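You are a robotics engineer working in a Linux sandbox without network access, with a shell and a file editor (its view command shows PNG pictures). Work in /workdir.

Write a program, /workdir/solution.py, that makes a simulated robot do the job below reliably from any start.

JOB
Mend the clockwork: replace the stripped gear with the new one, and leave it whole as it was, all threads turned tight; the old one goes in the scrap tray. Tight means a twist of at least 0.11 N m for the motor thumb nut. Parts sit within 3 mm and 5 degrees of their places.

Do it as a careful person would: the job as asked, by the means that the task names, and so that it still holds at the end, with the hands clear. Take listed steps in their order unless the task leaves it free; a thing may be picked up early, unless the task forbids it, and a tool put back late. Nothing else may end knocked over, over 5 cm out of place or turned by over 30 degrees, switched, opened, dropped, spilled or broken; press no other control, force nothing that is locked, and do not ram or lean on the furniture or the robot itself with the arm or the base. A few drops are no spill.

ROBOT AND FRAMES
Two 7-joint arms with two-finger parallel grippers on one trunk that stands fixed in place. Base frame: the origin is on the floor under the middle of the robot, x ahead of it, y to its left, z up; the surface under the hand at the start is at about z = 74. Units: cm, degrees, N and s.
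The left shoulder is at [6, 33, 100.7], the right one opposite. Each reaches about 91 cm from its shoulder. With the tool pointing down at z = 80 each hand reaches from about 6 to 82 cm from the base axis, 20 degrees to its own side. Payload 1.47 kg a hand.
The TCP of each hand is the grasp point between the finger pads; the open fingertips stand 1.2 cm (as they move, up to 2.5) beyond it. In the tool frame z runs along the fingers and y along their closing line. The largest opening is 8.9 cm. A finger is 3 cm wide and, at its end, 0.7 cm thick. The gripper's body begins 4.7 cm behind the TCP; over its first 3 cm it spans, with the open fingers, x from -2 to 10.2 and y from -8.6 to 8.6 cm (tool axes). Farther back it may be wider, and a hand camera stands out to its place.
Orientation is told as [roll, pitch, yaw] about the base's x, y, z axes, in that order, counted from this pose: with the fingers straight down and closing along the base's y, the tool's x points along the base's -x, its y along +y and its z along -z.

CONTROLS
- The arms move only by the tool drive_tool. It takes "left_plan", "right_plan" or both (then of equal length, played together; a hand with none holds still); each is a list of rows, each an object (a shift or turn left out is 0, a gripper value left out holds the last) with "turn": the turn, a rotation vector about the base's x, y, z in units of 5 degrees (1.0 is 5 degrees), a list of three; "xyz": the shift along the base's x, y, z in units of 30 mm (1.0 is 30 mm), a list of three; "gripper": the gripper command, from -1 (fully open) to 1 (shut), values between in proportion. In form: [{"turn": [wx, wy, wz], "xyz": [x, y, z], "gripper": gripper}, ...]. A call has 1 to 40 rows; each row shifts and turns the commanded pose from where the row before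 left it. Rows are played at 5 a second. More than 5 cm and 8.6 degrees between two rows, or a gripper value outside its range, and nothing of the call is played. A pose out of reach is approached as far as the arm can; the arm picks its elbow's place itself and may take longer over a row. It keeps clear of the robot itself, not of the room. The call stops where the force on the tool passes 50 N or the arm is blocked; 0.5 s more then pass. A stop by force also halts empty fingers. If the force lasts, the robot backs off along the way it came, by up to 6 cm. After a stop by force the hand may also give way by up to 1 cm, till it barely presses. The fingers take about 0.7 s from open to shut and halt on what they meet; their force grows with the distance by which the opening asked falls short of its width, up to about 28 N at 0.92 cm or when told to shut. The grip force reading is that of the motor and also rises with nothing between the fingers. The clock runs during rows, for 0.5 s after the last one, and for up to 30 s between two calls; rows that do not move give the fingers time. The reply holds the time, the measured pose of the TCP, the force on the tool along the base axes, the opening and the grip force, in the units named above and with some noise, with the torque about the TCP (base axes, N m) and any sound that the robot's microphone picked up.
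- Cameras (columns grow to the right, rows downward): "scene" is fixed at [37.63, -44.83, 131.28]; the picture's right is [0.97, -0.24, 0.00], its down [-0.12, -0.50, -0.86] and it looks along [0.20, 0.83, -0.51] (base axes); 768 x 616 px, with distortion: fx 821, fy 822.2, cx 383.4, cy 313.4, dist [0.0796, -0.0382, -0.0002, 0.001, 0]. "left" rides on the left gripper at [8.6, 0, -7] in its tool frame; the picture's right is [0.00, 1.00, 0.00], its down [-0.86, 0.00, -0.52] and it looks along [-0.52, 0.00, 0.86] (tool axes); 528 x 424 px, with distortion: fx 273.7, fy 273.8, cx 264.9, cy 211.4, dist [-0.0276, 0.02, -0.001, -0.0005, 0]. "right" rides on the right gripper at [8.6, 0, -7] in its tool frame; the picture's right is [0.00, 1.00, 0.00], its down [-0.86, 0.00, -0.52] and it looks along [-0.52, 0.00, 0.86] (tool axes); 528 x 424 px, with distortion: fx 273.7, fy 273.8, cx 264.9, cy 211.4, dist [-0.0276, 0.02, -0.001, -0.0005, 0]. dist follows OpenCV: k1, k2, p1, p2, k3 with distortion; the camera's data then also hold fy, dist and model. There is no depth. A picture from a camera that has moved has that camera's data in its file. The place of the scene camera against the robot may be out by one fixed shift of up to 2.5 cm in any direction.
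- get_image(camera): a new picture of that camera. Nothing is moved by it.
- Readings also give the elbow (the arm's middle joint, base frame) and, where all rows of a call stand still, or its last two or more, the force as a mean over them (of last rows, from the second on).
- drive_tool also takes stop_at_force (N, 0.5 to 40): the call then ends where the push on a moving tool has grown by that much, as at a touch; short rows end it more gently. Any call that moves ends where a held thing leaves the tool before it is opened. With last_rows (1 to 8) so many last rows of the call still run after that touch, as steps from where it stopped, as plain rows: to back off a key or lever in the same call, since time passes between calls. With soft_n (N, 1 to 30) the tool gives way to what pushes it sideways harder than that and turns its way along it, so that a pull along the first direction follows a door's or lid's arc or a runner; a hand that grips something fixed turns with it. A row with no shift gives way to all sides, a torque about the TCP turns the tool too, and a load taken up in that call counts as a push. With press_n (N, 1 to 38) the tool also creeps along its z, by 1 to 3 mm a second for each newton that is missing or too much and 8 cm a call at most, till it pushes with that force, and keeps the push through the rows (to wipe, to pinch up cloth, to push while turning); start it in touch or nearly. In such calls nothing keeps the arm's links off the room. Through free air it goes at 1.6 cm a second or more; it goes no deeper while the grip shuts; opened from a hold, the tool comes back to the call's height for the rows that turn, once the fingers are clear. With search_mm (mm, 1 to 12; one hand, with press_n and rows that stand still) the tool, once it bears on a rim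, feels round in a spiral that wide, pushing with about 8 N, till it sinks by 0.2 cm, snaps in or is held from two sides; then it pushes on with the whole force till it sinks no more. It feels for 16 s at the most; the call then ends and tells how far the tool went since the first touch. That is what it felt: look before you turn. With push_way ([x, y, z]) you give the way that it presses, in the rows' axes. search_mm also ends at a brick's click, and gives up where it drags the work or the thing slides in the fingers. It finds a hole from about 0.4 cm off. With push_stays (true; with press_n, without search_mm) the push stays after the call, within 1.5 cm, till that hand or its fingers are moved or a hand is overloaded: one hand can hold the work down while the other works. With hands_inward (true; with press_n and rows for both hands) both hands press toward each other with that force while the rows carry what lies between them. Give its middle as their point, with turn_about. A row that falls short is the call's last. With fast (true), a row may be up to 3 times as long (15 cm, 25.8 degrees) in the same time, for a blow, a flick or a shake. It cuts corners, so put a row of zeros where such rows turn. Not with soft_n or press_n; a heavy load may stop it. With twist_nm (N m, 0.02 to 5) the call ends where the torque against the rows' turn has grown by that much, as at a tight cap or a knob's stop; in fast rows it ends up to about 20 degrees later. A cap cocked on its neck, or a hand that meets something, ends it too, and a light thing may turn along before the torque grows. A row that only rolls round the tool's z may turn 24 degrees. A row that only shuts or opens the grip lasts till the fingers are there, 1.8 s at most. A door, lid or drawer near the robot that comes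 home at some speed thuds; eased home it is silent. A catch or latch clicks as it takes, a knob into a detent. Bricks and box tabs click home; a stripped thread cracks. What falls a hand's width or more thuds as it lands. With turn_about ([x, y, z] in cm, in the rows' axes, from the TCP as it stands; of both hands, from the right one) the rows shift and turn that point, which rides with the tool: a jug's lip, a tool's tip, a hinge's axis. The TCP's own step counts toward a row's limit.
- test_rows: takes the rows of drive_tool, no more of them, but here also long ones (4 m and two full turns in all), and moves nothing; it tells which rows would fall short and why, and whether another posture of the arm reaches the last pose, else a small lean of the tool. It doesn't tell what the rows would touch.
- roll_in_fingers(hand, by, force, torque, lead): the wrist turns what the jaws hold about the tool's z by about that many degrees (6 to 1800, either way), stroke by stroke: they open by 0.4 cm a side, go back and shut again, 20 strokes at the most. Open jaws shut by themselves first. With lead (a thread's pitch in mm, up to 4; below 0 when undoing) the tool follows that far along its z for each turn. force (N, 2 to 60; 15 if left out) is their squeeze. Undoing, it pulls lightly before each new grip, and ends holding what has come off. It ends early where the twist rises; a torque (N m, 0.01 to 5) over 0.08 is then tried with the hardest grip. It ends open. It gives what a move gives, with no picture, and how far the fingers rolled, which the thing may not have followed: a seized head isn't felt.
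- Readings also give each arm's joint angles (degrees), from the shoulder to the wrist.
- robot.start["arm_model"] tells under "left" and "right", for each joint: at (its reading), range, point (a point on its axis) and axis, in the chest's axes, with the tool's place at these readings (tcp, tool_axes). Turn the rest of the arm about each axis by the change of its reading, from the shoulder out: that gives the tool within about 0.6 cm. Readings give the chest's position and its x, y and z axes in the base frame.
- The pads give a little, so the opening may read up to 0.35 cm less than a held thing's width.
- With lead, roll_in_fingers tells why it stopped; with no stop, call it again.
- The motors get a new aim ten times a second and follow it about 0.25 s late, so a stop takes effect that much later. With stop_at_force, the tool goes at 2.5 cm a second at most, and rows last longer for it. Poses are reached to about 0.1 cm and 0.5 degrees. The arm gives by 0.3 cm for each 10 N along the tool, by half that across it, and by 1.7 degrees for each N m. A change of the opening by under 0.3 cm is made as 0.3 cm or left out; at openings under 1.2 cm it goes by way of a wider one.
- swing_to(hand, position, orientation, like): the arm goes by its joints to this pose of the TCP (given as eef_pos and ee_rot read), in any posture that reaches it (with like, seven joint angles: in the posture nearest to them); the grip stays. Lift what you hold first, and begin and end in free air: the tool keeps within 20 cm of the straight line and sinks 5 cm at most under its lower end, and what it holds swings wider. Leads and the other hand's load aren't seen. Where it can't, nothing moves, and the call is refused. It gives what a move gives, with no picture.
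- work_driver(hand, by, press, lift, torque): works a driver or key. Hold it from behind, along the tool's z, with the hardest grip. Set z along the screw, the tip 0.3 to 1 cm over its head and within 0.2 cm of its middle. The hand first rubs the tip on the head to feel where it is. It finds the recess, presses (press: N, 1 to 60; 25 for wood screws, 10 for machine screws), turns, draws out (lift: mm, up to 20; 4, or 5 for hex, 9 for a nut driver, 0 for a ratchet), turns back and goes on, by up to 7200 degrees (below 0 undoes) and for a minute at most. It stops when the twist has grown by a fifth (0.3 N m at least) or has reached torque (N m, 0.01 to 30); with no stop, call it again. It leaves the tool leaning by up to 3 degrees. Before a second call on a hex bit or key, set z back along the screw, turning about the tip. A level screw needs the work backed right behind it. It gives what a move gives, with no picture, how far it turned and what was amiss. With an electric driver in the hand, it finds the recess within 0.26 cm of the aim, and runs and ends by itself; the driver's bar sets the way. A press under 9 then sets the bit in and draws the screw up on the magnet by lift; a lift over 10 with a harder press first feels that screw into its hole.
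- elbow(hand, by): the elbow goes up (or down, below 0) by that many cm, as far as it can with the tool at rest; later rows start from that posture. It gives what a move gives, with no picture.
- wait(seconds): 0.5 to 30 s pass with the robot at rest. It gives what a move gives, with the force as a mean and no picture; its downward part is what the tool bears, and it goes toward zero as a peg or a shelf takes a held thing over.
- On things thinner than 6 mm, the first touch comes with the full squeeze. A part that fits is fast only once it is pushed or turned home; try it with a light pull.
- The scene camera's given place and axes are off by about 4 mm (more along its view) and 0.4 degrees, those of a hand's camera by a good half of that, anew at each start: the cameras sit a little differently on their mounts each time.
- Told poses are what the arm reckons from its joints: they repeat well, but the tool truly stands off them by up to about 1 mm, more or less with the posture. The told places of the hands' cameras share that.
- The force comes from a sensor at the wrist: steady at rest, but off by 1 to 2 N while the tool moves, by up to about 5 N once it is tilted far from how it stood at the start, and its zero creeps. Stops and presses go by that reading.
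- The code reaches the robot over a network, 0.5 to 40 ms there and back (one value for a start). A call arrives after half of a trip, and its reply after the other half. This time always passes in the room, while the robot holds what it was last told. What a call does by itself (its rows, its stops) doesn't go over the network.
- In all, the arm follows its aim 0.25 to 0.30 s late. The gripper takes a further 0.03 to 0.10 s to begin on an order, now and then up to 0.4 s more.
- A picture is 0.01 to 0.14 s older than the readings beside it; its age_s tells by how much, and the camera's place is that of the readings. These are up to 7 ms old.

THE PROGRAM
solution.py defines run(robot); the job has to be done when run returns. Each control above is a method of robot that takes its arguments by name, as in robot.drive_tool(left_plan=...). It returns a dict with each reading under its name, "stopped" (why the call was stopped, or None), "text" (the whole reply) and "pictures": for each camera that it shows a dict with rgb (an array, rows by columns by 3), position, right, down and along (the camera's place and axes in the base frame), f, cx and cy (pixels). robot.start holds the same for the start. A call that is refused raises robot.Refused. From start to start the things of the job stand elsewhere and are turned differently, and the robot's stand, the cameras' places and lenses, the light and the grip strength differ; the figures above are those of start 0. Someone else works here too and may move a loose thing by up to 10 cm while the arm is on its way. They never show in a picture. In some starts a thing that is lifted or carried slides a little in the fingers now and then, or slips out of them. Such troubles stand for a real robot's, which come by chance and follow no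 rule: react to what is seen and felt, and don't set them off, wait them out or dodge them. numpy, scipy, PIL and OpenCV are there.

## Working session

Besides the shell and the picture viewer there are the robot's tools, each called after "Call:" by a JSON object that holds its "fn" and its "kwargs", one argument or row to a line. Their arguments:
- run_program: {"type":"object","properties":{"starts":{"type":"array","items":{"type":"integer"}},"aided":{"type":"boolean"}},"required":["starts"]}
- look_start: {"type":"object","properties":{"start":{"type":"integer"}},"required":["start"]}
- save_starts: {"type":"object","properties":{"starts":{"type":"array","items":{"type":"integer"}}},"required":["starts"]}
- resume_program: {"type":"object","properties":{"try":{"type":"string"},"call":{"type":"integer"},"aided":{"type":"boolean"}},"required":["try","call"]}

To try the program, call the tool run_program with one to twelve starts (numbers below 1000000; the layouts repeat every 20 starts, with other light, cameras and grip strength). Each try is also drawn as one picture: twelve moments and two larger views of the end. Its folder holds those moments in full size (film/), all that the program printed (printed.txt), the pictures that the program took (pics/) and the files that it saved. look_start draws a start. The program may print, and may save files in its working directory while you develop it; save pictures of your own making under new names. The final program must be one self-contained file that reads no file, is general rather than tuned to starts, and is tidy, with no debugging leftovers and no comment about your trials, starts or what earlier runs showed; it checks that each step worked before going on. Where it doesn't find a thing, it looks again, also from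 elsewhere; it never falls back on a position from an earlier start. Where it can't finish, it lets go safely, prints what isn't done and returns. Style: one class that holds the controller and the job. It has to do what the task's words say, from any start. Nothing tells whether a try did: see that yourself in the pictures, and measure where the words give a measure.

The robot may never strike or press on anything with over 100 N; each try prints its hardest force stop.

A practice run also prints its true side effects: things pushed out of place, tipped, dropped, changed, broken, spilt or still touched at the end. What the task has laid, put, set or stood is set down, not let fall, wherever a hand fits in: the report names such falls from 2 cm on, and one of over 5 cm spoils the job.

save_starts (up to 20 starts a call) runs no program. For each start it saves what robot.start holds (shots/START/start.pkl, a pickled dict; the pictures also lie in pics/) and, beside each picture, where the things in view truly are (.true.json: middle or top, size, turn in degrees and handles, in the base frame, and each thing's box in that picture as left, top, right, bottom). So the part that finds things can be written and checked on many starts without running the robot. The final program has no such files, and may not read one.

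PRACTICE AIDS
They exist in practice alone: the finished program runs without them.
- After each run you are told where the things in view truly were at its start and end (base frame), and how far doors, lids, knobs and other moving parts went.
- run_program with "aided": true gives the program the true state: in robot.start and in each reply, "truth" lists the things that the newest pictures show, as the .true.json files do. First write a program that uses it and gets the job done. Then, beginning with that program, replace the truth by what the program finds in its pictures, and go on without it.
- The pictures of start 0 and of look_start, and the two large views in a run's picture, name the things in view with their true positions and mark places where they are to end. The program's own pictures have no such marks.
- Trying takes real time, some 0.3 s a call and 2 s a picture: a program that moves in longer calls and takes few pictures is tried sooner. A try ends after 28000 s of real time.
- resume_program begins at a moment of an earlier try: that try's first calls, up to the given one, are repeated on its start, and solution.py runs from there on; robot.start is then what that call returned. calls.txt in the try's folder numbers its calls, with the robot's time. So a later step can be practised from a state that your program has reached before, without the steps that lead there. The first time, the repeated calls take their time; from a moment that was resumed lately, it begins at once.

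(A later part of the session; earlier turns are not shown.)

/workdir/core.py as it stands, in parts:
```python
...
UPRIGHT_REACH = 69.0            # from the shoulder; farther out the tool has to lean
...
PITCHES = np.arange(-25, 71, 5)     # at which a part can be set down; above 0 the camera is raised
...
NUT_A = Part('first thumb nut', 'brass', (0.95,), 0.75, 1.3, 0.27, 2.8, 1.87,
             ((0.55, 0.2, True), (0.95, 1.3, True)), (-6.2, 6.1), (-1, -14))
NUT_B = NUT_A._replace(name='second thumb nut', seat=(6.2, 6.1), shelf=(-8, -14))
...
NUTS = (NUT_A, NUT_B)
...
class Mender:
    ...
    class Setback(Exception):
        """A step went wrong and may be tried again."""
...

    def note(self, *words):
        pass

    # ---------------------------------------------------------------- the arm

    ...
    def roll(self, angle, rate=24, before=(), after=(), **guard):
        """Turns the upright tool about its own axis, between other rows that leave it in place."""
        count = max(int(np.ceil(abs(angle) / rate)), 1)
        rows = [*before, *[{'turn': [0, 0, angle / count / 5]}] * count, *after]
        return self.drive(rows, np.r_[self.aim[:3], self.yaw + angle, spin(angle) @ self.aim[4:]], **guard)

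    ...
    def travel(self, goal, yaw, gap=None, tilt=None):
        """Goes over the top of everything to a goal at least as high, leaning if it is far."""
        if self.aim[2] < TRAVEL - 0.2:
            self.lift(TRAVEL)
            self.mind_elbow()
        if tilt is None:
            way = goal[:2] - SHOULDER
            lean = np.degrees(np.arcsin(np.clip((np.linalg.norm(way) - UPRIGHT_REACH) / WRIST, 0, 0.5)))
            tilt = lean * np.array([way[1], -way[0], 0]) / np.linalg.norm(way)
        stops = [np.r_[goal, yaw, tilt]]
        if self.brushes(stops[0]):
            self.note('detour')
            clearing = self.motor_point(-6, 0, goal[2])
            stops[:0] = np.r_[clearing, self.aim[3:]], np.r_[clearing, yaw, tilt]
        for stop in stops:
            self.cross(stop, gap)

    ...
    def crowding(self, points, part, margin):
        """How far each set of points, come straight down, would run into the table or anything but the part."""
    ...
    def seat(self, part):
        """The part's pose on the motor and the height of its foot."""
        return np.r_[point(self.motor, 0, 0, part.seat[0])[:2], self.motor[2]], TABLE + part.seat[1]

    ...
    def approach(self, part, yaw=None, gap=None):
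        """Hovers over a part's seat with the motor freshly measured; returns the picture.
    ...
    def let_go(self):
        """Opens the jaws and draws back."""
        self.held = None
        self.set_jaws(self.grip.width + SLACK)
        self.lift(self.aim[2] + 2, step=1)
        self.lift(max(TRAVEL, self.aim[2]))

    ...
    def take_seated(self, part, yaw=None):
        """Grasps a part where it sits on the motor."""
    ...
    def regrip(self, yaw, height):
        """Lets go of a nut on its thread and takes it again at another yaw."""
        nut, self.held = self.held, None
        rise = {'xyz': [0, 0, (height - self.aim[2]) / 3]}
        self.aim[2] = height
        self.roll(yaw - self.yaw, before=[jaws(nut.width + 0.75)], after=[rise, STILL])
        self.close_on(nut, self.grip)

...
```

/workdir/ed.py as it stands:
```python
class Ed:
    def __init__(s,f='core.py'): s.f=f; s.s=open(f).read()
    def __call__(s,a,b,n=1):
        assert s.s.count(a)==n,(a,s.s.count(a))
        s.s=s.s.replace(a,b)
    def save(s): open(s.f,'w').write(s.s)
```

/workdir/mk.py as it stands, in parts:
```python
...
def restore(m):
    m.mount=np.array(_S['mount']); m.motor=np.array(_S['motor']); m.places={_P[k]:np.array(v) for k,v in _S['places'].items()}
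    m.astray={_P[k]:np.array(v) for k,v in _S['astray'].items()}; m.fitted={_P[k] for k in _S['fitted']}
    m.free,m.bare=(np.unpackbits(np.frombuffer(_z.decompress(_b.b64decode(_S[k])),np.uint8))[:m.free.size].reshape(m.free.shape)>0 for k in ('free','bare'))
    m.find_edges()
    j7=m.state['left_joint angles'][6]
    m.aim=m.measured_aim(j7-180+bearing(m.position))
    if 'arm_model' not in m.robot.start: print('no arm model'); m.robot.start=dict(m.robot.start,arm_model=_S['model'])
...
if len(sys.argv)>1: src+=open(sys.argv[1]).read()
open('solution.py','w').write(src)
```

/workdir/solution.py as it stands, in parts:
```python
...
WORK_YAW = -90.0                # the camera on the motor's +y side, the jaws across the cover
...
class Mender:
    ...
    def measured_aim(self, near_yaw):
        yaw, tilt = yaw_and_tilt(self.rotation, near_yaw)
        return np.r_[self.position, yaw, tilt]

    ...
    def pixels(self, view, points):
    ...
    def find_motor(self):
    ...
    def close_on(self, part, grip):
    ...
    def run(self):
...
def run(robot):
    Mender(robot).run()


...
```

```bash
cd /workdir && sed -n '434,503p' runs/036_start6/log.txt | cut -c1-200 | grep -v PIC; sed -n '500,530p' runs/036_start1/log.txt | grep ">" | cut -c1-160
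```

```text
#372 drive_tool/move/cross 587.2 [55.56, -9.03, 86.52] [-0.2, -0.1, 90.0] F [0.1, 0.2, -0.3] T 0.01 g 3.04 0.0 el 14 j7 -61  
#373 mind_elbow/cross/travel 588.2 [55.57, -9.0, 86.49] [-0.2, -0.1, 90.1] F [0.0, 0.0, -0.3] T 0.0 g 3.04 0.1 el 15 j7 -57  
#374 drive_tool/move/cross 589.2 [55.52, -9.05, 86.52] [-0.2, -0.1, 90.1] F [0.1, 0.1, -0.4] T 0.01 g 3.04 0.1 el 15 j7 -58  
#375 drive_tool/move/lower 595.0 [55.49, -9.01, 76.55] [-0.2, -0.2, 90.1] F [0.1, 0.2, -0.2] T 0.01 g 3.04 0.1 el 12 j7 -64  
#376 drive_tool/set_jaws/close_on 596.0 [55.5, -9.01, 76.57] [-0.2, -0.2, 90.1] F [0.1, 0.1, -0.1] T 0.0 g 1.88 27.7 el 12 j7 -64  
#377 drive_tool/move/lift 597.0 [55.48, -9.02, 76.86] [-0.2, -0.2, 90.1] F [0.1, 0.2, -0.7] T 0.01 g 1.88 28.0 el 12 j7 -63  
#378 drive_tool/move/lift 598.2 [55.5, -9.04, 77.38] [-0.2, -0.2, 90.1] F [0.1, 0.0, -0.8] T 0.0 g 1.88 27.7 el 12 j7 -63  
#379 drive_tool/move/lift 600.5 [55.54, -8.98, 79.62] [-0.2, -0.2, 90.1] F [-0.1, 0.0, -0.9] T 0.01 g 1.88 27.6 el 12 j7 -62  
#380 drive_tool/move/lift 602.1 [55.53, -9.02, 86.5] [-0.2, -0.1, 90.1] F [0.1, 0.1, -0.7] T 0.0 g 1.88 27.2 el 13 j7 -62  
#381 mind_elbow/travel/lay_down 603.1 [55.56, -8.97, 86.45] [-0.2, -0.1, 90.1] F [-0.1, -0.2, -0.5] T 0.01 g 1.88 27.8 el 15 j7 -57  
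#382 drive_tool/move/cross 606.5 [47.8, -0.18, 86.44] [-0.1, -0.4, -171.1] F [0.2, -0.1, -0.6] T 0.02 g 1.88 27.9 el 17 j7 29  
#383 drive_tool/move/cross 609.5 [41.5, 7.1, 86.46] [-0.1, -0.2, -89.8] F [0.2, -0.1, -0.6] T 0.0 g 1.88 27.7 el 20 j7 105  
#384 drive_tool/move/cross 611.4 [41.53, 7.09, 86.44] [-0.2, 37.4, -89.6] F [-1.2, 0.9, 1.0] T -0.11 g 1.88 27.9 el 9 j7 118  
#385 drive_tool/move/cross 613.0 [41.59, 7.04, 86.46] [-0.1, 60.3, -89.7] F [-1.5, 1.6, 1.9] T -0.21 g 0.68 0.0 el 5 j7 120 stopped in row 4 (left hand): the held thing left the tool; the commanded po
   > SETBACK the first thumb nut slipped out of the fingers
#386 drive_tool/set_jaws/back_off 614.2 [41.59, 7.06, 86.46] [-0.1, 60.3, -89.7] F [-1.9, 1.6, 1.8] T -0.26 g 3.08 0.1 el 5 j7 120  
#387 drive_tool/move/lift 615.4 [41.56, 7.02, 86.5] [-0.3, 70.2, -89.8] F [-2.1, 1.7, 2.2] T -0.31 g 3.08 0.1 el 4 j7 119  
#388 drive_tool/move/cross 618.2 [41.33, 8.87, 86.47] [0.9, 5.8, -81.8] F [-0.3, 0.2, -0.1] T 0.0 g 8.83 0.1 el 18 j7 112  
#389 drive_tool/move/cross 619.2 [41.26, 9.04, 86.5] [-0.1, -0.2, -81.0] F [0.1, 0.0, -0.4] T 0.01 g 8.83 0.0 el 20 j7 109  
#391 drive_tool/move/cross 622.0 [43.45, 7.69, 86.5] [-0.2, 0.0, -160.9] F [0.0, 0.1, -0.4] T 0.0 g 8.83 0.1 el 24 j7 41  
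#393 drive_tool/move/cross 624.9 [42.56, 5.35, 86.49] [-0.2, -0.2, 118.8] F [0.0, 0.1, -0.3] T 0.01 g 8.83 0.0 el 25 j7 -32  
#395 drive_tool/move/cross 628.0 [39.99, 5.75, 86.5] [0.0, 0.1, 39.0] F [0.2, 0.0, -0.4] T 0.0 g 8.83 0.1 el 28 j7 -105  
   > scan 0.83 [41.19  5.64 74.7 ]
   > fits [(4068, 3), (4059, 3), (3900, 176), (3899, 178), (3880, 177), (3878, 176), (3872, 177), (3871, 176), (3861, 178)]
   > outline 0.7 [41.222  5.711 74.684] [0.01  0.042 0.999]
#397 drive_tool/move/cross 633.6 [40.55, 5.74, 86.46] [-0.1, 0.1, 138.1] F [0.1, -0.2, -0.3] T 0.02 g 3.04 0.1 el 27 j7 -7  
#398 drive_tool/move/cross 637.0 [41.08, 5.74, 86.48] [0.1, 0.0, -118.9] F [0.0, 0.0, -0.3] T 0.01 g 3.04 0.1 el 26 j7 92  
#399 mind_elbow/cross/travel 638.2 [41.05, 5.73, 86.47] [0.1, 0.1, -119.0] F [-0.4, -0.1, -0.2] T 0.01 g 3.04 0.1 el 20 j7 76  
#400 drive_tool/move/cross 639.8 [41.22, 5.75, 86.49] [0.2, 0.0, -90.1] F [0.1, 0.0, -0.4] T 0.01 g 3.04 0.1 el 17 j7 99  
   > spot first thumb nut 0.96 [41.22  5.61  0.  ]
#402 drive_tool/move/cross 641.0 [41.2, 5.75, 86.48] [0.1, 0.0, -90.2] F [0.0, 0.0, -0.4] T 0.01 g 3.04 0.0 el 17 j7 99  
#403 drive_tool/move/grasp 642.3 [41.17, 5.86, 79.05] [0.1, 0.0, -90.2] F [0.0, 0.1, -0.4] T 0.0 g 3.04 0.0 el 14 j7 93  
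#404 drive_tool/move/lower 645.1 [41.2, 5.78, 76.85] [0.1, 0.0, -90.2] F [0.1, 0.1, -0.2] T 0.0 g 3.04 0.1 el 13 j7 91  
#405 drive_tool/set_jaws/close_on 646.1 [41.2, 5.78, 76.85] [0.1, 0.0, -90.2] F [0.1, 0.2, -0.1] T 0.0 g 1.88 27.6 el 13 j7 91  
#406 drive_tool/move/lift 647.5 [41.18, 5.83, 78.33] [0.1, 0.0, -90.2] F [0.0, 0.0, -0.7] T 0.0 g 1.88 27.7 el 13 j7 93  
#407 drive_tool/move/lift 649.1 [41.18, 5.8, 86.53] [0.1, 0.0, -90.2] F [0.2, 0.0, -0.7] T 0.0 g 1.88 27.9 el 17 j7 100  
#408 drive_tool/move/cross 650.3 [49.39, 5.55, 86.4] [-0.1, 0.2, -89.9] F [0.0, -0.1, -0.3] T -0.01 g 0.72 0.0 el 14 j7 94 stopped in row 4 (left hand): the held thing left the tool; the commanded pos
   > SETBACK the first thumb nut slipped out of the fingers
#409 drive_tool/set_jaws/back_off 651.3 [49.41, 5.55, 86.41] [0.0, 0.2, -89.9] F [-0.1, 0.1, -0.2] T -0.01 g 3.12 0.1 el 14 j7 94  
#410 drive_tool/move/lift 652.3 [49.42, 5.55, 86.54] [0.0, 0.1, -89.9] F [0.1, 0.0, -0.2] T -0.01 g 3.12 0.1 el 14 j7 94  
#411 drive_tool/move/cross 653.5 [48.94, 7.45, 86.46] [0.1, 0.1, -77.3] F [0.0, -0.1, -0.3] T 0.0 g 8.87 0.1 el 13 j7 104  
#413 drive_tool/move/cross 656.4 [51.24, 6.3, 86.49] [0.0, -0.1, -157.1] F [-0.2, 0.3, -0.1] T 0.01 g 8.87 0.1 el 17 j7 32  
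#415 drive_tool/move/cross 659.3 [50.42, 3.93, 86.49] [-0.2, -0.2, 122.6] F [0.1, -0.1, -0.2] T 0.0 g 8.87 0.0 el 19 j7 -38  
#417 drive_tool/move/cross 662.1 [47.95, 4.23, 86.49] [-0.1, -0.2, 42.7] F [0.2, -0.2, -0.2] T 0.01 g 8.87 0.1 el 23 j7 -111  
   > scan 0.79 [45.59  5.55 74.7 ]
   > fits [(3841, 2), (3824, 2), (3648, 179), (3641, 176), (3635, 177), (3625, 176), (3616, 177), (3610, 176), (3592, 176)]
   > outline 0.64 [45.53   5.683 74.669] [-0.035  0.005  0.999]
   > plan 0.14 0.0 (np.float64(-204.01786118307297), array([-0.315, -1.985,  0.   ])) [-0.1   0.    0.45] 0 [-0. -0.  1.]
#419 drive_tool/move/cross 671.9 [45.42, 5.71, 86.51] [0.0, 0.1, 155.9] F [0.1, -0.3, -0.2] T 0.0 g 3.04 0.1 el 23 j7 0  
#420 drive_tool/move/cross 672.9 [45.3, 5.66, 86.49] [-0.5, 1.9, 155.8] F [0.1, -0.2, -0.3] T 0.0 g 3.04 0.1 el 24 j7 2  
#421 drive_tool/move/lower 678.6 [45.37, 5.72, 76.75] [-0.5, 1.8, 155.8] F [0.0, -0.1, -0.2] T 0.0 g 3.04 0.0 el 18 j7 -9  
#422 drive_tool/set_jaws/close_on 679.6 [45.36, 5.72, 76.75] [-0.5, 1.8, 155.8] F [-0.2, -0.1, -0.2] T 0.0 g 1.88 27.7 el 18 j7 -9  
#423 drive_tool/move/lift 680.6 [45.35, 5.73, 77.05] [-0.5, 1.8, 155.8] F [-0.1, 0.0, -0.8] T 0.01 g 1.88 28.3 el 18 j7 -9  
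#424 drive_tool/move/lift 681.8 [45.37, 5.69, 77.49] [-0.5, 1.8, 155.8] F [0.0, 0.0, -0.6] T -0.01 g 1.88 27.8 el 18 j7 -8  
#425 drive_tool/move/lift 684.2 [45.36, 5.72, 79.68] [-0.5, 1.8, 155.8] F [-0.1, -0.1, -0.8] T 0.0 g 1.88 28.2 el 19 j7 -6  
#426 drive_tool/move/lift 685.9 [45.4, 5.76, 86.55] [-0.5, 1.8, 155.8] F [0.0, 0.0, -0.6] T 0.0 g 1.88 27.7 el 24 j7 2  
#427 drive_tool/move/cross 688.5 [51.59, 0.69, 86.52] [0.7, 0.5, -134.3] F [-0.1, 0.0, -0.5] T 0.01 g 1.88 27.7 el 15 j7 61  
#428 drive_tool/move/cross 690.5 [55.58, -2.54, 86.5] [0.0, -0.2, -89.6] F [0.0, 0.1, -0.4] T 0.0 g 1.88 28.0 el 11 j7 102  
#429 drive_tool/move/set_down 691.5 [55.57, -2.53, 86.51] [0.0, -0.2, -89.7] F [0.1, 0.0, -0.5] T 0.01 g 1.88 28.3 el 11 j7 102  
#430 drive_tool/move/set_down 692.6 [55.61, -2.36, 79.36] [-0.1, -0.2, -89.6] F [-0.1, 0.1, 0.0] T 0.0 g 0.72 0.0 el 10 j7 100 stopped in row 4 (left hand): the held thing left the tool; the commanded
   > SETBACK the first thumb nut slipped out of the fingers
   > SETBACK the jaws shut to 0.73 cm on the second thumb nut
   > scan 0.87 [42.84  2.54 74.7 ]
   > scan 0.99 [42.84  2.54 74.7 ]
   > fits [(5820, 1), (5817, 1), (5813, 2), (5806, 3), (5533, 178), (5525, 177), (5521, 177), (5519, 179), (5511, 177)]
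   > outline 0.95 [42.886  2.541 74.759] [-0.001 -0.016  1.   ]
   > spot second thumb nut 0.93 [42.89  2.54  0.  ]
```

```bash
cd /workdir && cat > dev/e33.py <<'EOF'
def MAIN(m):
    restore(m)
    for nut,way in ((NUT_A,1),(NUT_B,-1)):
        m.take_seated(nut); tw=[m.twist]; y0=m.yaw
        for i in range(14):
            m.roll(2*way); tw.append(m.twist)
            if way<0 and m.twist>0.2: break
        t=[t['turn'] if 'turn' in t else t for t in m.robot.get_image(camera='left')['truth'] if 'thumb' in t['name']]
        print(nut.name,'undo' if way>0 else 'on',tw,t)
        if way<0:
            tw=[]
            for i in range(16):
                m.roll(2); tw.append(m.twist)
            print(' then undo',tw)
        m.let_go()
EOF
cat dev/util.py dev/e33.py > dev/x.py; f=$(ls runs/036_start8/*.pkl | tail -1); echo $f; python3 mk.py dev/x.py $f; tail -3 runs/036_start8/calls.txt; grep -n -m1 -A8 "close_on" runs/036_start8/log.txt | cut -c1-150
```

```text
runs/036_start8/050_find-check_tray-MAIN.pkl
419 676.7 s get_image
420 677.8 s drive_tool
421 679.3 s drive_tool
48:#35 drive_tool/set_jaws/close_on 46.2 [65.39, 5.5, 82.9] [-0.4, 0.3, 57.0] F [0.2, 0.1, 0.2] T -0.04 g 1.89 27.6 el 22 j7 -102  
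49-#36 drive_tool/roll/unscrew 48.7 [65.35, 5.27, 82.97] [0.0, -0.2, -87.1] F [-1.8, -2.5, 0.6] T -0.03 g 1.89 27.9 el 14 j7 99  
50-#37 drive_tool/roll/regrip 52.0 [65.38, 5.49, 83.0] [-0.2, 0.1, 57.2] F [0.4, 0.2, 0.0] T 0.0 g 2.6 0.1 el 22 j7 -101  
51-#38 drive_tool/set_jaws/close_on 53.0 [65.38, 5.49, 82.99] [-0.2, 0.1, 57.2] F [0.6, 0.0, 0.1] T -0.01 g 1.89 28.0 el 21 j7 -101  
52-#39 drive_tool/roll/unscrew 55.5 [65.34, 5.26, 83.02] [0.0, -0.1, -86.9] F [-0.5, -2.4, 0.1] T -0.02 g 1.89 28.0 el 14 j7 99  
53-#40 drive_tool/roll/regrip 58.9 [65.39, 5.51, 83.02] [-0.3, -0.1, 57.1] F [0.0, 0.2, 0.1] T 0.0 g 2.55 0.0 el 21 j7 -102  
54-#41 drive_tool/set_jaws/close_on 59.8 [65.39, 5.51, 83.03] [-0.3, -0.2, 57.1] F [0.4, -0.1, -0.1] T 0.0 g 1.84 28.3 el 21 j7 -102  
55-#42 drive_tool/roll/unscrew 62.3 [65.34, 5.22, 83.06] [0.0, 0.0, -86.7] F [-0.7, -2.6, 0.0] T 0.01 g 1.84 28.2 el 14 j7 99  
56-#43 drive_tool/roll/regrip 65.7 [65.39, 5.47, 83.07] [-0.2, 0.0, 57.1] F [0.2, 0.0, -0.1] T 0.0 g 2.55 0.0 el 21 j7 -102  
```

Call:
{"fn": "resume_program", "kwargs": {
  "try": "036_start8",
  "call": 420,
  "aided": true
}}

```text
start 8: the program ran to its end; ended at 732 s after 64 calls; force stops 0; side effects: none; picture: runs/037_start8/film.png
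truly, at the start (base frame, cm): red spring barrel middle [69.1, 14.2, 77.5], turned -90.0 degrees; steel double gear middle [65.3, 14.2, 78.5], turned -90.0 degrees; new gear middle [61.8, 32.7, 75.1], turned -79.0 degrees; yellow motor cover middle [65.3, 11.6, 79.6], turned -90.0 degrees; motor winder middle [69.1, 14.2, 80.5], turned -90.0 degrees; motor thumb nut middle [65.3, 17.8, 80.8], turned -90.0 degrees; motor thumb nut middle [65.3, 5.4, 80.8], turned -90.0 degrees; stripped gear middle [65.3, 11.2, 78.8], turned -90.0 degrees; scrap tray top [51.8, 27.0, 74.4], turned -90.0 degrees; scrap tray middle [51.8, 27.0, 75.1], turned -90.0 degrees; red buffer beam middle [47.8, -14.0, 74.5], turned -90.0 degrees; red buffer beam middle [47.8, -20.5, 74.5], turned -90.0 degrees; green boiler middle [55.8, -17.7, 76.3], turned -90.0 degrees; steel whistle middle [47.8, -27.5, 75.2], turned -90.0 degrees; white lantern middle [47.8, -32.5, 75.1], turned -90.0 degrees; boiler collar middle [63.3, -14.5, 74.4], turned -90.0 degrees
truly, at the end (base frame, cm): red spring barrel middle [69.1, 14.2, 77.5], turned -90.0 degrees; steel double gear middle [65.3, 14.2, 78.5], turned -90.0 degrees; new gear middle [65.3, 11.2, 78.8], turned -73.0 degrees; yellow motor cover middle [65.3, 11.6, 79.6], turned -90.0 degrees; motor winder middle [69.1, 14.2, 80.5], turned -90.0 degrees; motor thumb nut middle [65.2, 17.8, 80.8], turned 107.0 degrees; motor thumb nut middle [65.3, 5.4, 80.8], turned 132.0 degrees; stripped gear middle [51.9, 27.2, 75.5], turned -90.0 degrees; scrap tray top [51.8, 27.0, 74.4], turned -90.0 degrees; motor base middle [65.3, 11.6, 77.7], turned -90.0 degrees; scrap tray middle [51.8, 27.0, 75.1], turned -90.0 degrees; clockwork leaflet middle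 [92.1, 12.9, 87.3], turned -78.0 degrees; boiler collar middle [63.3, -14.5, 74.4], turned -90.0 degrees; red wheelset middle [72.3, -15.9, 76.6], turned -90.0 degrees; engine frame middle [50.3, -46.5, 78.5], turned -90.0 degrees; green boiler middle [55.8, -17.7, 76.3], turned -90.0 degrees
first thumb nut undo [-0.02, -0.06, -0.06, -0.1, -0.09, -0.13, -0.1, -0.09, -0.07, -0.05, -0.06, -0.07, -0.07, -0.03, -0.02] [{'name': 'motor thumb nut', 'centre': [65.2, 17.8, 80.8], 'size': [1.9, 1.9, 1.3], 'yaw': 82.0, 'tilt': 0, 'foot_top_z': [80.1, 81.4]}, {'name': 'motor thumb nut', 'centre': [65.3, 5.4, 80.8], 'size': [1.9, 1.9, 1.3], 'yaw': 132.0, 'tilt': 0, 'foot_top_z': [80.1, 81.4]}]
second thumb nut on [-0.01, 0.18, 0.2, 0.13, 0.14, 0.17, 0.12, 0.11, 0.09, 0.05, 0.07, 0.09, 0.11, 0.14, 0.13] [{'name': 'motor thumb nut', 'centre': [65.2, 17.8, 80.8], 'size': [1.9, 1.9, 1.3], 'yaw': 81.0, 'tilt': 0, 'foot_top_z': [80.1, 81.4]}, {'name': 'motor thumb nut', 'centre': [65.3, 5.4, 80.8], 'size': [1.9, 1.9, 1.3], 'yaw': 132.0, 'tilt': 0, 'foot_top_z': [80.1, 81.4]}]
 then undo [-0.09, -0.11, -0.16, -0.19, -0.13, -0.17, -0.14, -0.13, -0.1, -0.09, -0.09, -0.05, -0.06, -0.04, 0.0, -0.01]
```

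```bash
cd /workdir && cat > dev/e34.py <<'EOF'
def MAIN(m):
    restore(m)
    def yaw(nut):
        p=m.seat(nut)[0]
        return [t['yaw'] for t in m.robot.get_image(camera='left')['truth'] if 'thumb' in t['name'] and abs(t['centre'][1]-p[1])<1]
    for nut in NUTS:
        m.approach(nut); print('free twist',[m.robot.wait(seconds=0.5)['left_ft_torque'][2] for _ in range(4)])
        m.take_seated(nut); m.roll(40); m.regrip(m.yaw,m.aim[2]); print(nut.name,yaw(nut))
        for way,n in ((-1,26),(1,14)):
            out=[]
            for i in range(n):
                m.roll(3*way); a=m.twist
                b=[m.robot.wait(seconds=0.5)['left_ft_torque'][2] for _ in range(2)]
                out.append('%s:%s/%s/%s'%(yaw(nut),a,*b))
            print(way,' '.join(out).replace('.0]',']'))
        m.let_go()
EOF
cat dev/util.py dev/e34.py > dev/x.py; f=$(ls runs/036_start8/*.pkl | tail -1); python3 mk.py dev/x.py $f
```

```text
(no output)
```

Call:
{"fn": "resume_program", "kwargs": {
  "try": "036_start8",
  "call": 420,
  "aided": true
}}

```text
start 8: the program ran to its end; ended at 938 s after 358 calls; force stops 0; side effects: none; picture: runs/038_start8/film.png
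truly, at the start (base frame, cm): red spring barrel middle [69.1, 14.2, 77.5], turned -90.0 degrees; steel double gear middle [65.3, 14.2, 78.5], turned -90.0 degrees; new gear middle [61.8, 32.7, 75.1], turned -79.0 degrees; yellow motor cover middle [65.3, 11.6, 79.6], turned -90.0 degrees; motor winder middle [69.1, 14.2, 80.5], turned -90.0 degrees; motor thumb nut middle [65.3, 17.8, 80.8], turned -90.0 degrees; motor thumb nut middle [65.3, 5.4, 80.8], turned -90.0 degrees; stripped gear middle [65.3, 11.2, 78.8], turned -90.0 degrees; scrap tray top [51.8, 27.0, 74.4], turned -90.0 degrees; scrap tray middle [51.8, 27.0, 75.1], turned -90.0 degrees; red buffer beam middle [47.8, -14.0, 74.5], turned -90.0 degrees; red buffer beam middle [47.8, -20.5, 74.5], turned -90.0 degrees; green boiler middle [55.8, -17.7, 76.3], turned -90.0 degrees; steel whistle middle [47.8, -27.5, 75.2], turned -90.0 degrees; white lantern middle [47.8, -32.5, 75.1], turned -90.0 degrees; boiler collar middle [63.3, -14.5, 74.4], turned -90.0 degrees
truly, at the end (base frame, cm): red spring barrel middle [69.1, 14.2, 77.5], turned -90.0 degrees; steel double gear middle [65.3, 14.2, 78.5], turned -90.0 degrees; new gear middle [65.3, 11.2, 78.8], turned -74.0 degrees; yellow motor cover middle [65.3, 11.6, 79.6], turned -90.0 degrees; motor winder middle [69.1, 14.2, 80.5], turned -90.0 degrees; motor thumb nut middle [65.3, 17.8, 80.8], turned 106.0 degrees; motor thumb nut middle [65.3, 5.4, 80.8], turned 136.0 degrees; stripped gear middle [51.9, 27.2, 75.5], turned -90.0 degrees; scrap tray top [51.8, 27.0, 74.4], turned -90.0 degrees; motor base middle [65.3, 11.6, 77.7], turned -90.0 degrees; scrap tray middle [51.8, 27.0, 75.1], turned -90.0 degrees; clockwork leaflet middle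 [92.1, 12.9, 87.3], turned -78.0 degrees; boiler collar middle [63.3, -14.5, 74.4], turned -90.0 degrees; red wheelset middle [72.3, -15.9, 76.6], turned -90.0 degrees; engine frame middle [50.3, -46.5, 78.5], turned -90.0 degrees; green boiler middle [55.8, -17.7, 76.3], turned -90.0 degrees
free twist [-0.01, 0.0, 0.01, 0.0]
first thumb nut [147.0]
-1 [144]:0.01/0.01/0.01 [141]:0.0/-0.02/0.0 [138]:0.01/-0.01/0.02 [135]:0.03/0.01/0.0 [132]:0.0/-0.02/-0.01 [129]:0.06/0.03/0.03 [126]:0.09/0.03/0.03 [123]:0.06/0.05/0.06 [120]:0.13/0.05/0.04 [117]:0.13/0.1/0.05 [114]:0.17/0.07/0.02 [112]:0.19/0.08/0.08 [110]:0.19/0.12/0.03 [108]:0.18/0.07/0.04 [107]:0.19/0.06/0.11 [107]:0.18/0.07/0.07 [107]:0.15/0.05/0.08 [107]:0.15/0.03/0.02 [107]:0.14/0.07/0.0 [107]:0.09/0.04/0.0 [107]:0.06/0.02/-0.05 [107]:0.1/0.06/-0.02 [106]:0.15/0.08/0.05 [106]:0.16/0.07/0.02 [106]:0.25/0.04/0.11 [105]:0.19/0.14/0.03
1 [105]:-0.09/0.04/0.07 [106]:-0.09/-0.02/-0.05 [106]:-0.17/-0.08/-0.03 [106]:-0.23/-0.06/0.0 [109]:-0.19/-0.08/-0.08 [112]:-0.19/-0.04/-0.02 [115]:-0.14/-0.02/-0.01 [118]:-0.13/-0.05/-0.01 [121]:-0.13/-0.06/-0.06 [124]:-0.06/-0.03/-0.04 [127]:-0.07/-0.02/-0.04 [130]:-0.04/-0.04/-0.03 [133]:-0.03/-0.03/-0.01 [136]:-0.03/-0.04/-0.02
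free twist [0.0, 0.0, 0.0, 0.0]
second thumb nut [117.0]
-1 [114]:0.02/0.0/0.01 [110]:0.02/-0.04/-0.04 [107]:0.03/0.0/-0.03 [104]:0.04/0.02/0.03 [101]:0.04/0.02/0.02 [99]:0.03/0.03/0.03 [96]:0.1/0.06/0.03 [93]:0.13/0.05/0.02 [90]:0.15/0.11/0.06 [87]:0.17/0.07/0.04 [85]:0.18/0.1/0.06 [83]:0.15/0.13/0.03 [81]:0.2/0.05/0.03 [79]:0.24/0.12/0.1 [79]:0.21/0.09/0.03 [79]:0.16/0.12/0.09 [78]:0.16/0.04/0.07 [78]:0.13/0.04/0.02 [78]:0.09/0.06/0.02 [78]:0.09/0.03/-0.01 [78]:0.07/0.0/-0.01 [78]:0.11/0.07/0.03 [78]:0.14/0.13/0.11 [77]:0.19/0.06/0.03 [77]:0.16/0.12/0.08 [77]:0.2/0.05/0.13
1 [77]:-0.09/0.02/0.01 [77]:-0.06/0.02/-0.04 [77]:-0.15/-0.08/-0.02 [78]:-0.18/-0.09/-0.05 [78]:-0.22/-0.09/-0.05 [82]:-0.19/-0.08/-0.03 [84]:-0.17/-0.06/-0.06 [87]:-0.17/-0.09/-0.05 [90]:-0.12/-0.07/-0.04 [93]:-0.12/-0.07/-0.05 [96]:-0.08/-0.03/-0.04 [99]:-0.05/-0.07/-0.05 [103]:-0.05/-0.01/-0.02 [106]:-0.04/-0.04/-0.04
```

```bash
cd /workdir && python3 - <<'EOF'
from ed import Ed
rep=Ed()
rep("ATTEMPTS = 8                    # at each step","ATTEMPTS = 10                   # at each step")
rep("""        cost = 20 * self.crowding(spots[:, None] + points, part, 1.5)""","""        if len(spots) == 0:
            raise self.Setback(f'no place was found for the {part.name}')
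        cost = 20 * self.crowding(spots[:, None] + points, part, 1.5)""")
rep("""        unknown = cv2.morphologyEx(np.uint8(unknown), cv2.MORPH_OPEN, cv2.getStructuringElement(cv2.MORPH_CROSS, (3, 3)))
""","""        cross = cv2.getStructuringElement(cv2.MORPH_CROSS, (3, 3))
        unknown = cv2.morphologyEx(np.uint8(unknown), cv2.MORPH_OPEN, cross)
""")
rep("""        holds = np.array([[x, 0, depth - tip] for x in np.linspace(-1.1, 1.1, 12) for depth in np.arange(0.35, 1.2, 0.1)])
""","""        holds = np.array([[x, 0, depth - tip]
                          for x in np.linspace(-1.1, 1.1, 12) for depth in np.arange(0.35, 1.2, 0.1)])
""")
rep("""                costs += shallow + max(reach - UPRIGHT_REACH, 0) + 0.002 * (np.abs(PITCHES)[:, None] + np.linalg.norm(tilt))
""","""                costs += 0.002 * (np.abs(PITCHES)[:, None] + np.linalg.norm(tilt))
                costs += shallow + max(reach - UPRIGHT_REACH, 0)
""")
rep.save()
EOF
cat > build.py <<'EOF'
import re,ast,sys
s=open('core.py').read()
s=s.replace("    def note(self, *words):\n        pass\n\n","")
s=''.join(l for l in s.splitlines(True) if not l.lstrip().startswith('self.note('))
assert 'self.note' not in s
tree=ast.parse(s)
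open(sys.argv[1] if len(sys.argv)>1 else 'solution.py','w').write(s)
for i,l in enumerate(s.splitlines(),1):
    if len(l)>120: print('long',i,len(l))
names=[n.name for n in ast.walk(tree) if isinstance(n,(ast.FunctionDef,ast.ClassDef))]+[n.id for n in ast.walk(tree) if isinstance(n,ast.Name) and isinstance(n.ctx,ast.Store)]+[n.attr for n in ast.walk(tree) if isinstance(n,ast.Attribute) and isinstance(n.ctx,ast.Store)]
print('once:',[n for n in set(names) if len(re.findall(r'\b%s\b'%n,s))<2])
for f in ast.walk(tree):
    if isinstance(f,ast.FunctionDef):
        st={n.id for n in ast.walk(f) if isinstance(n,ast.Name) and isinstance(n.ctx,ast.Store)}|{a.arg for a in f.args.args}
        ld={n.id for n in ast.walk(f) if isinstance(n,ast.Name) and isinstance(n.ctx,ast.Load)}
        if st-ld-{'_'}: print('unused in',f.name,st-ld-{'_'})
print(len(s.splitlines()),'lines; undocumented:',[f.name for f in ast.walk(tree) if isinstance(f,ast.FunctionDef) and not ast.get_docstring(f) and f.end_lineno-f.lineno>6])
EOF
python3 build.py; grep -n "#" solution.py | grep -v "# ---" | cut -c1-150 | head -70
```

```text
once: ['__init__']
1504 lines; undocumented: ['__init__', 'pixels', 'find_motor', 'close_on', 'run', 'errors', 'overlap', 'refine']
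15:TRAVEL = TABLE + 12.5           # height of the TCP at which a held part clears the motor
18:UPRIGHT_REACH = 69.0            # from the shoulder; farther out the tool has to lean
19:WRIST = 24.7                    # from the TCP to the wrist's centre
21:SLACK = 1.2                     # by so much the jaws open wider than a part, and are asked to shut narrower
22:WRIST_RANGE = (-125, 160)       # yaws of the tool, counted from the middle of the last joint's range
23:PITCHES = np.arange(-25, 71, 5)     # at which a part can be set down; above 0 the camera is raised
26:WORK_YAW = -90.0                # the camera on the motor's +y side, the jaws across the cover
27:RIGHT_PARK = np.array([30.0, -54.0, TABLE + 32])    # out of the way of the left wrist, however it leans
28:HAND_MARGIN, ELBOW_MARGIN = 4.0, 7.0    # by which they keep off the table's left edge
29:ELBOW_DRIFT = np.array([2, 2, 0.6, 0.15, 0.6, 0.6, 0.6])    # how far the elbow may wander for each unit of a move
32:# Hue range and saturation range of each material, after white balance.
38:# Weights of red, green and blue under which a hole in that material stands out best.
41:# half: half sizes; bulk, top, grasp: heights of the widest portion, the top and the TCP over the foot;
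42:# width: the jaws' gap on it; profile: radius, top and whether it has the part's colour, from the foot up;
43:# seat: y and foot height on the motor; shelf: where to park it, in the motor's frame.
57:# How a part sits in the hand: the jaws' gap, and its bulk's middle and its rotation in the hand's frame.
60:# What stays on the motor: x, y, half sizes, lowest and highest height, and the colour if a part may be taken for it.
61:# Studs and axles are stouter than in life, so that they cannot pass between the points of the hand's model.
63:    (0, 0, (7.0, 8.2), 0, 1.8, 'wood'), (0.9, 0, (5.6, 7.5), 1.8, 1.9, 'blue'),     # base and plate
64:    (0, -6.2, (0.55,), 1.9, 6.0, 'brass'), (0, 6.2, (0.55,), 1.9, 6.0, 'brass'),    # posts
65:    (0, -6.2, (0.45,), 6.0, 7.4, None), (0, 6.2, (0.45,), 6.0, 7.4, None),          # studs
66:    (0, -0.4, (0.45,), 1.9, 3.7, 'brass'), (0, -0.4, (0.45,), 3.7, 6.55, None),     # the gear's axle
67:    (0, -3.3, (0.45,), 1.9, 6.55, None),                                            # the governor's axle
68:    (0, 2.6, (2.1,), 3.2, 4.6, None), (0, 2.6, (0.7,), 4.6, 6.55, None),            # steel gear
69:    (3.8, 2.6, (2.8,), 1.9, 4.2, None), (3.8, 2.6, (1.75,), 4.2, 8.1, None),        # barrel and winder
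76:COVER_GRIP = -1.2               # y of the grip on the cover, clear of the winder
77:END_GRIP = 6.0                  # from its middle to the grip by which it is turned over
78:STRIPE = 4.45                   # y of its dark stripe
80:PIN_HEIGHT = 7.4                # the studs' tips
87:TIGHT_SPOT = 0.15               # the crowding from which the fingers have no room at a part
88:DRAG = 4.0                      # how far a part is drawn out of such a spot
89:ATTEMPTS = 10                   # at each step
92:STROKE = 216                    # one turn of the wrist on a nut
94:TIGHT, TIGHT_ENOUGH = 0.18, 0.13    # N m
96:# Where the TCP goes to look: for the motor (x, y), and from the motor on (x, y and the tool's yaw).
103:CELL = 0.5                      # the map of the free table top
231:        self.aim = self.measured_aim(-90)   # commanded position, yaw and tilt of the tool
232:        self.lean = LEVEL                   # the tilt that moves are to end with
233:        self.way_back = None                # the aim from which a move that ran into something began
234:        self.mount = np.zeros(6)            # correction of the camera's told place and axes
240:        self.places = {}                    # poses of the things that stand upright on the table
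241:        self.astray = {}                    # where parts that lie anyhow were last
242:        self.unloaded = 0.0                 # the upward force on the tool before the jaws shut
243:        self.setbacks = 0                   # in the present step
244:        self.view = None                    # the latest picture
247:        self.bare = self.free.copy()        # the cells that were ever seen free
249:        self.left_edge = SHOULDER[1] + 17   # taken to be close until it is seen
```

```bash
cd /workdir && python3 - <<'EOF'
from ed import Ed
rep=Ed()
rep("""    def pixels(self, view, points):
""",'''    def pixels(self, view, points):
        """Where points of the room lie in a picture."""
''')
rep("""    def find_motor(self):
""",'''    def find_motor(self):
        """Looks down from one place after another till the motor is seen; returns that picture."""
''')
rep("""    def close_on(self, part, grip):
""",'''    def close_on(self, part, grip):
        """Shuts the jaws, and checks by their gap that they hold the part."""
''')
rep("""    def run(self):
""",'''    def run(self):
        """Does the steps of the job in their order, and says what is left undone."""
''')
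rep("self.measured_aim(-90)   # commanded position, yaw and tilt of the tool","self.measured_aim(WORK_YAW)  # commanded position, yaw and tilt of the tool")
rep.save()
EOF
python3 build.py; cp solution.py final_v1.py; grep -n "truth\|open(\|pickle\|import " solution.py
```

```text
once: ['__init__']
1508 lines; undocumented: ['__init__', 'errors', 'overlap', 'refine']
6:from collections import namedtuple
7:from contextlib import suppress
9:import cv2
10:import numpy as np
11:from scipy.optimize import least_squares
12:from scipy.spatial.transform import Rotation
```

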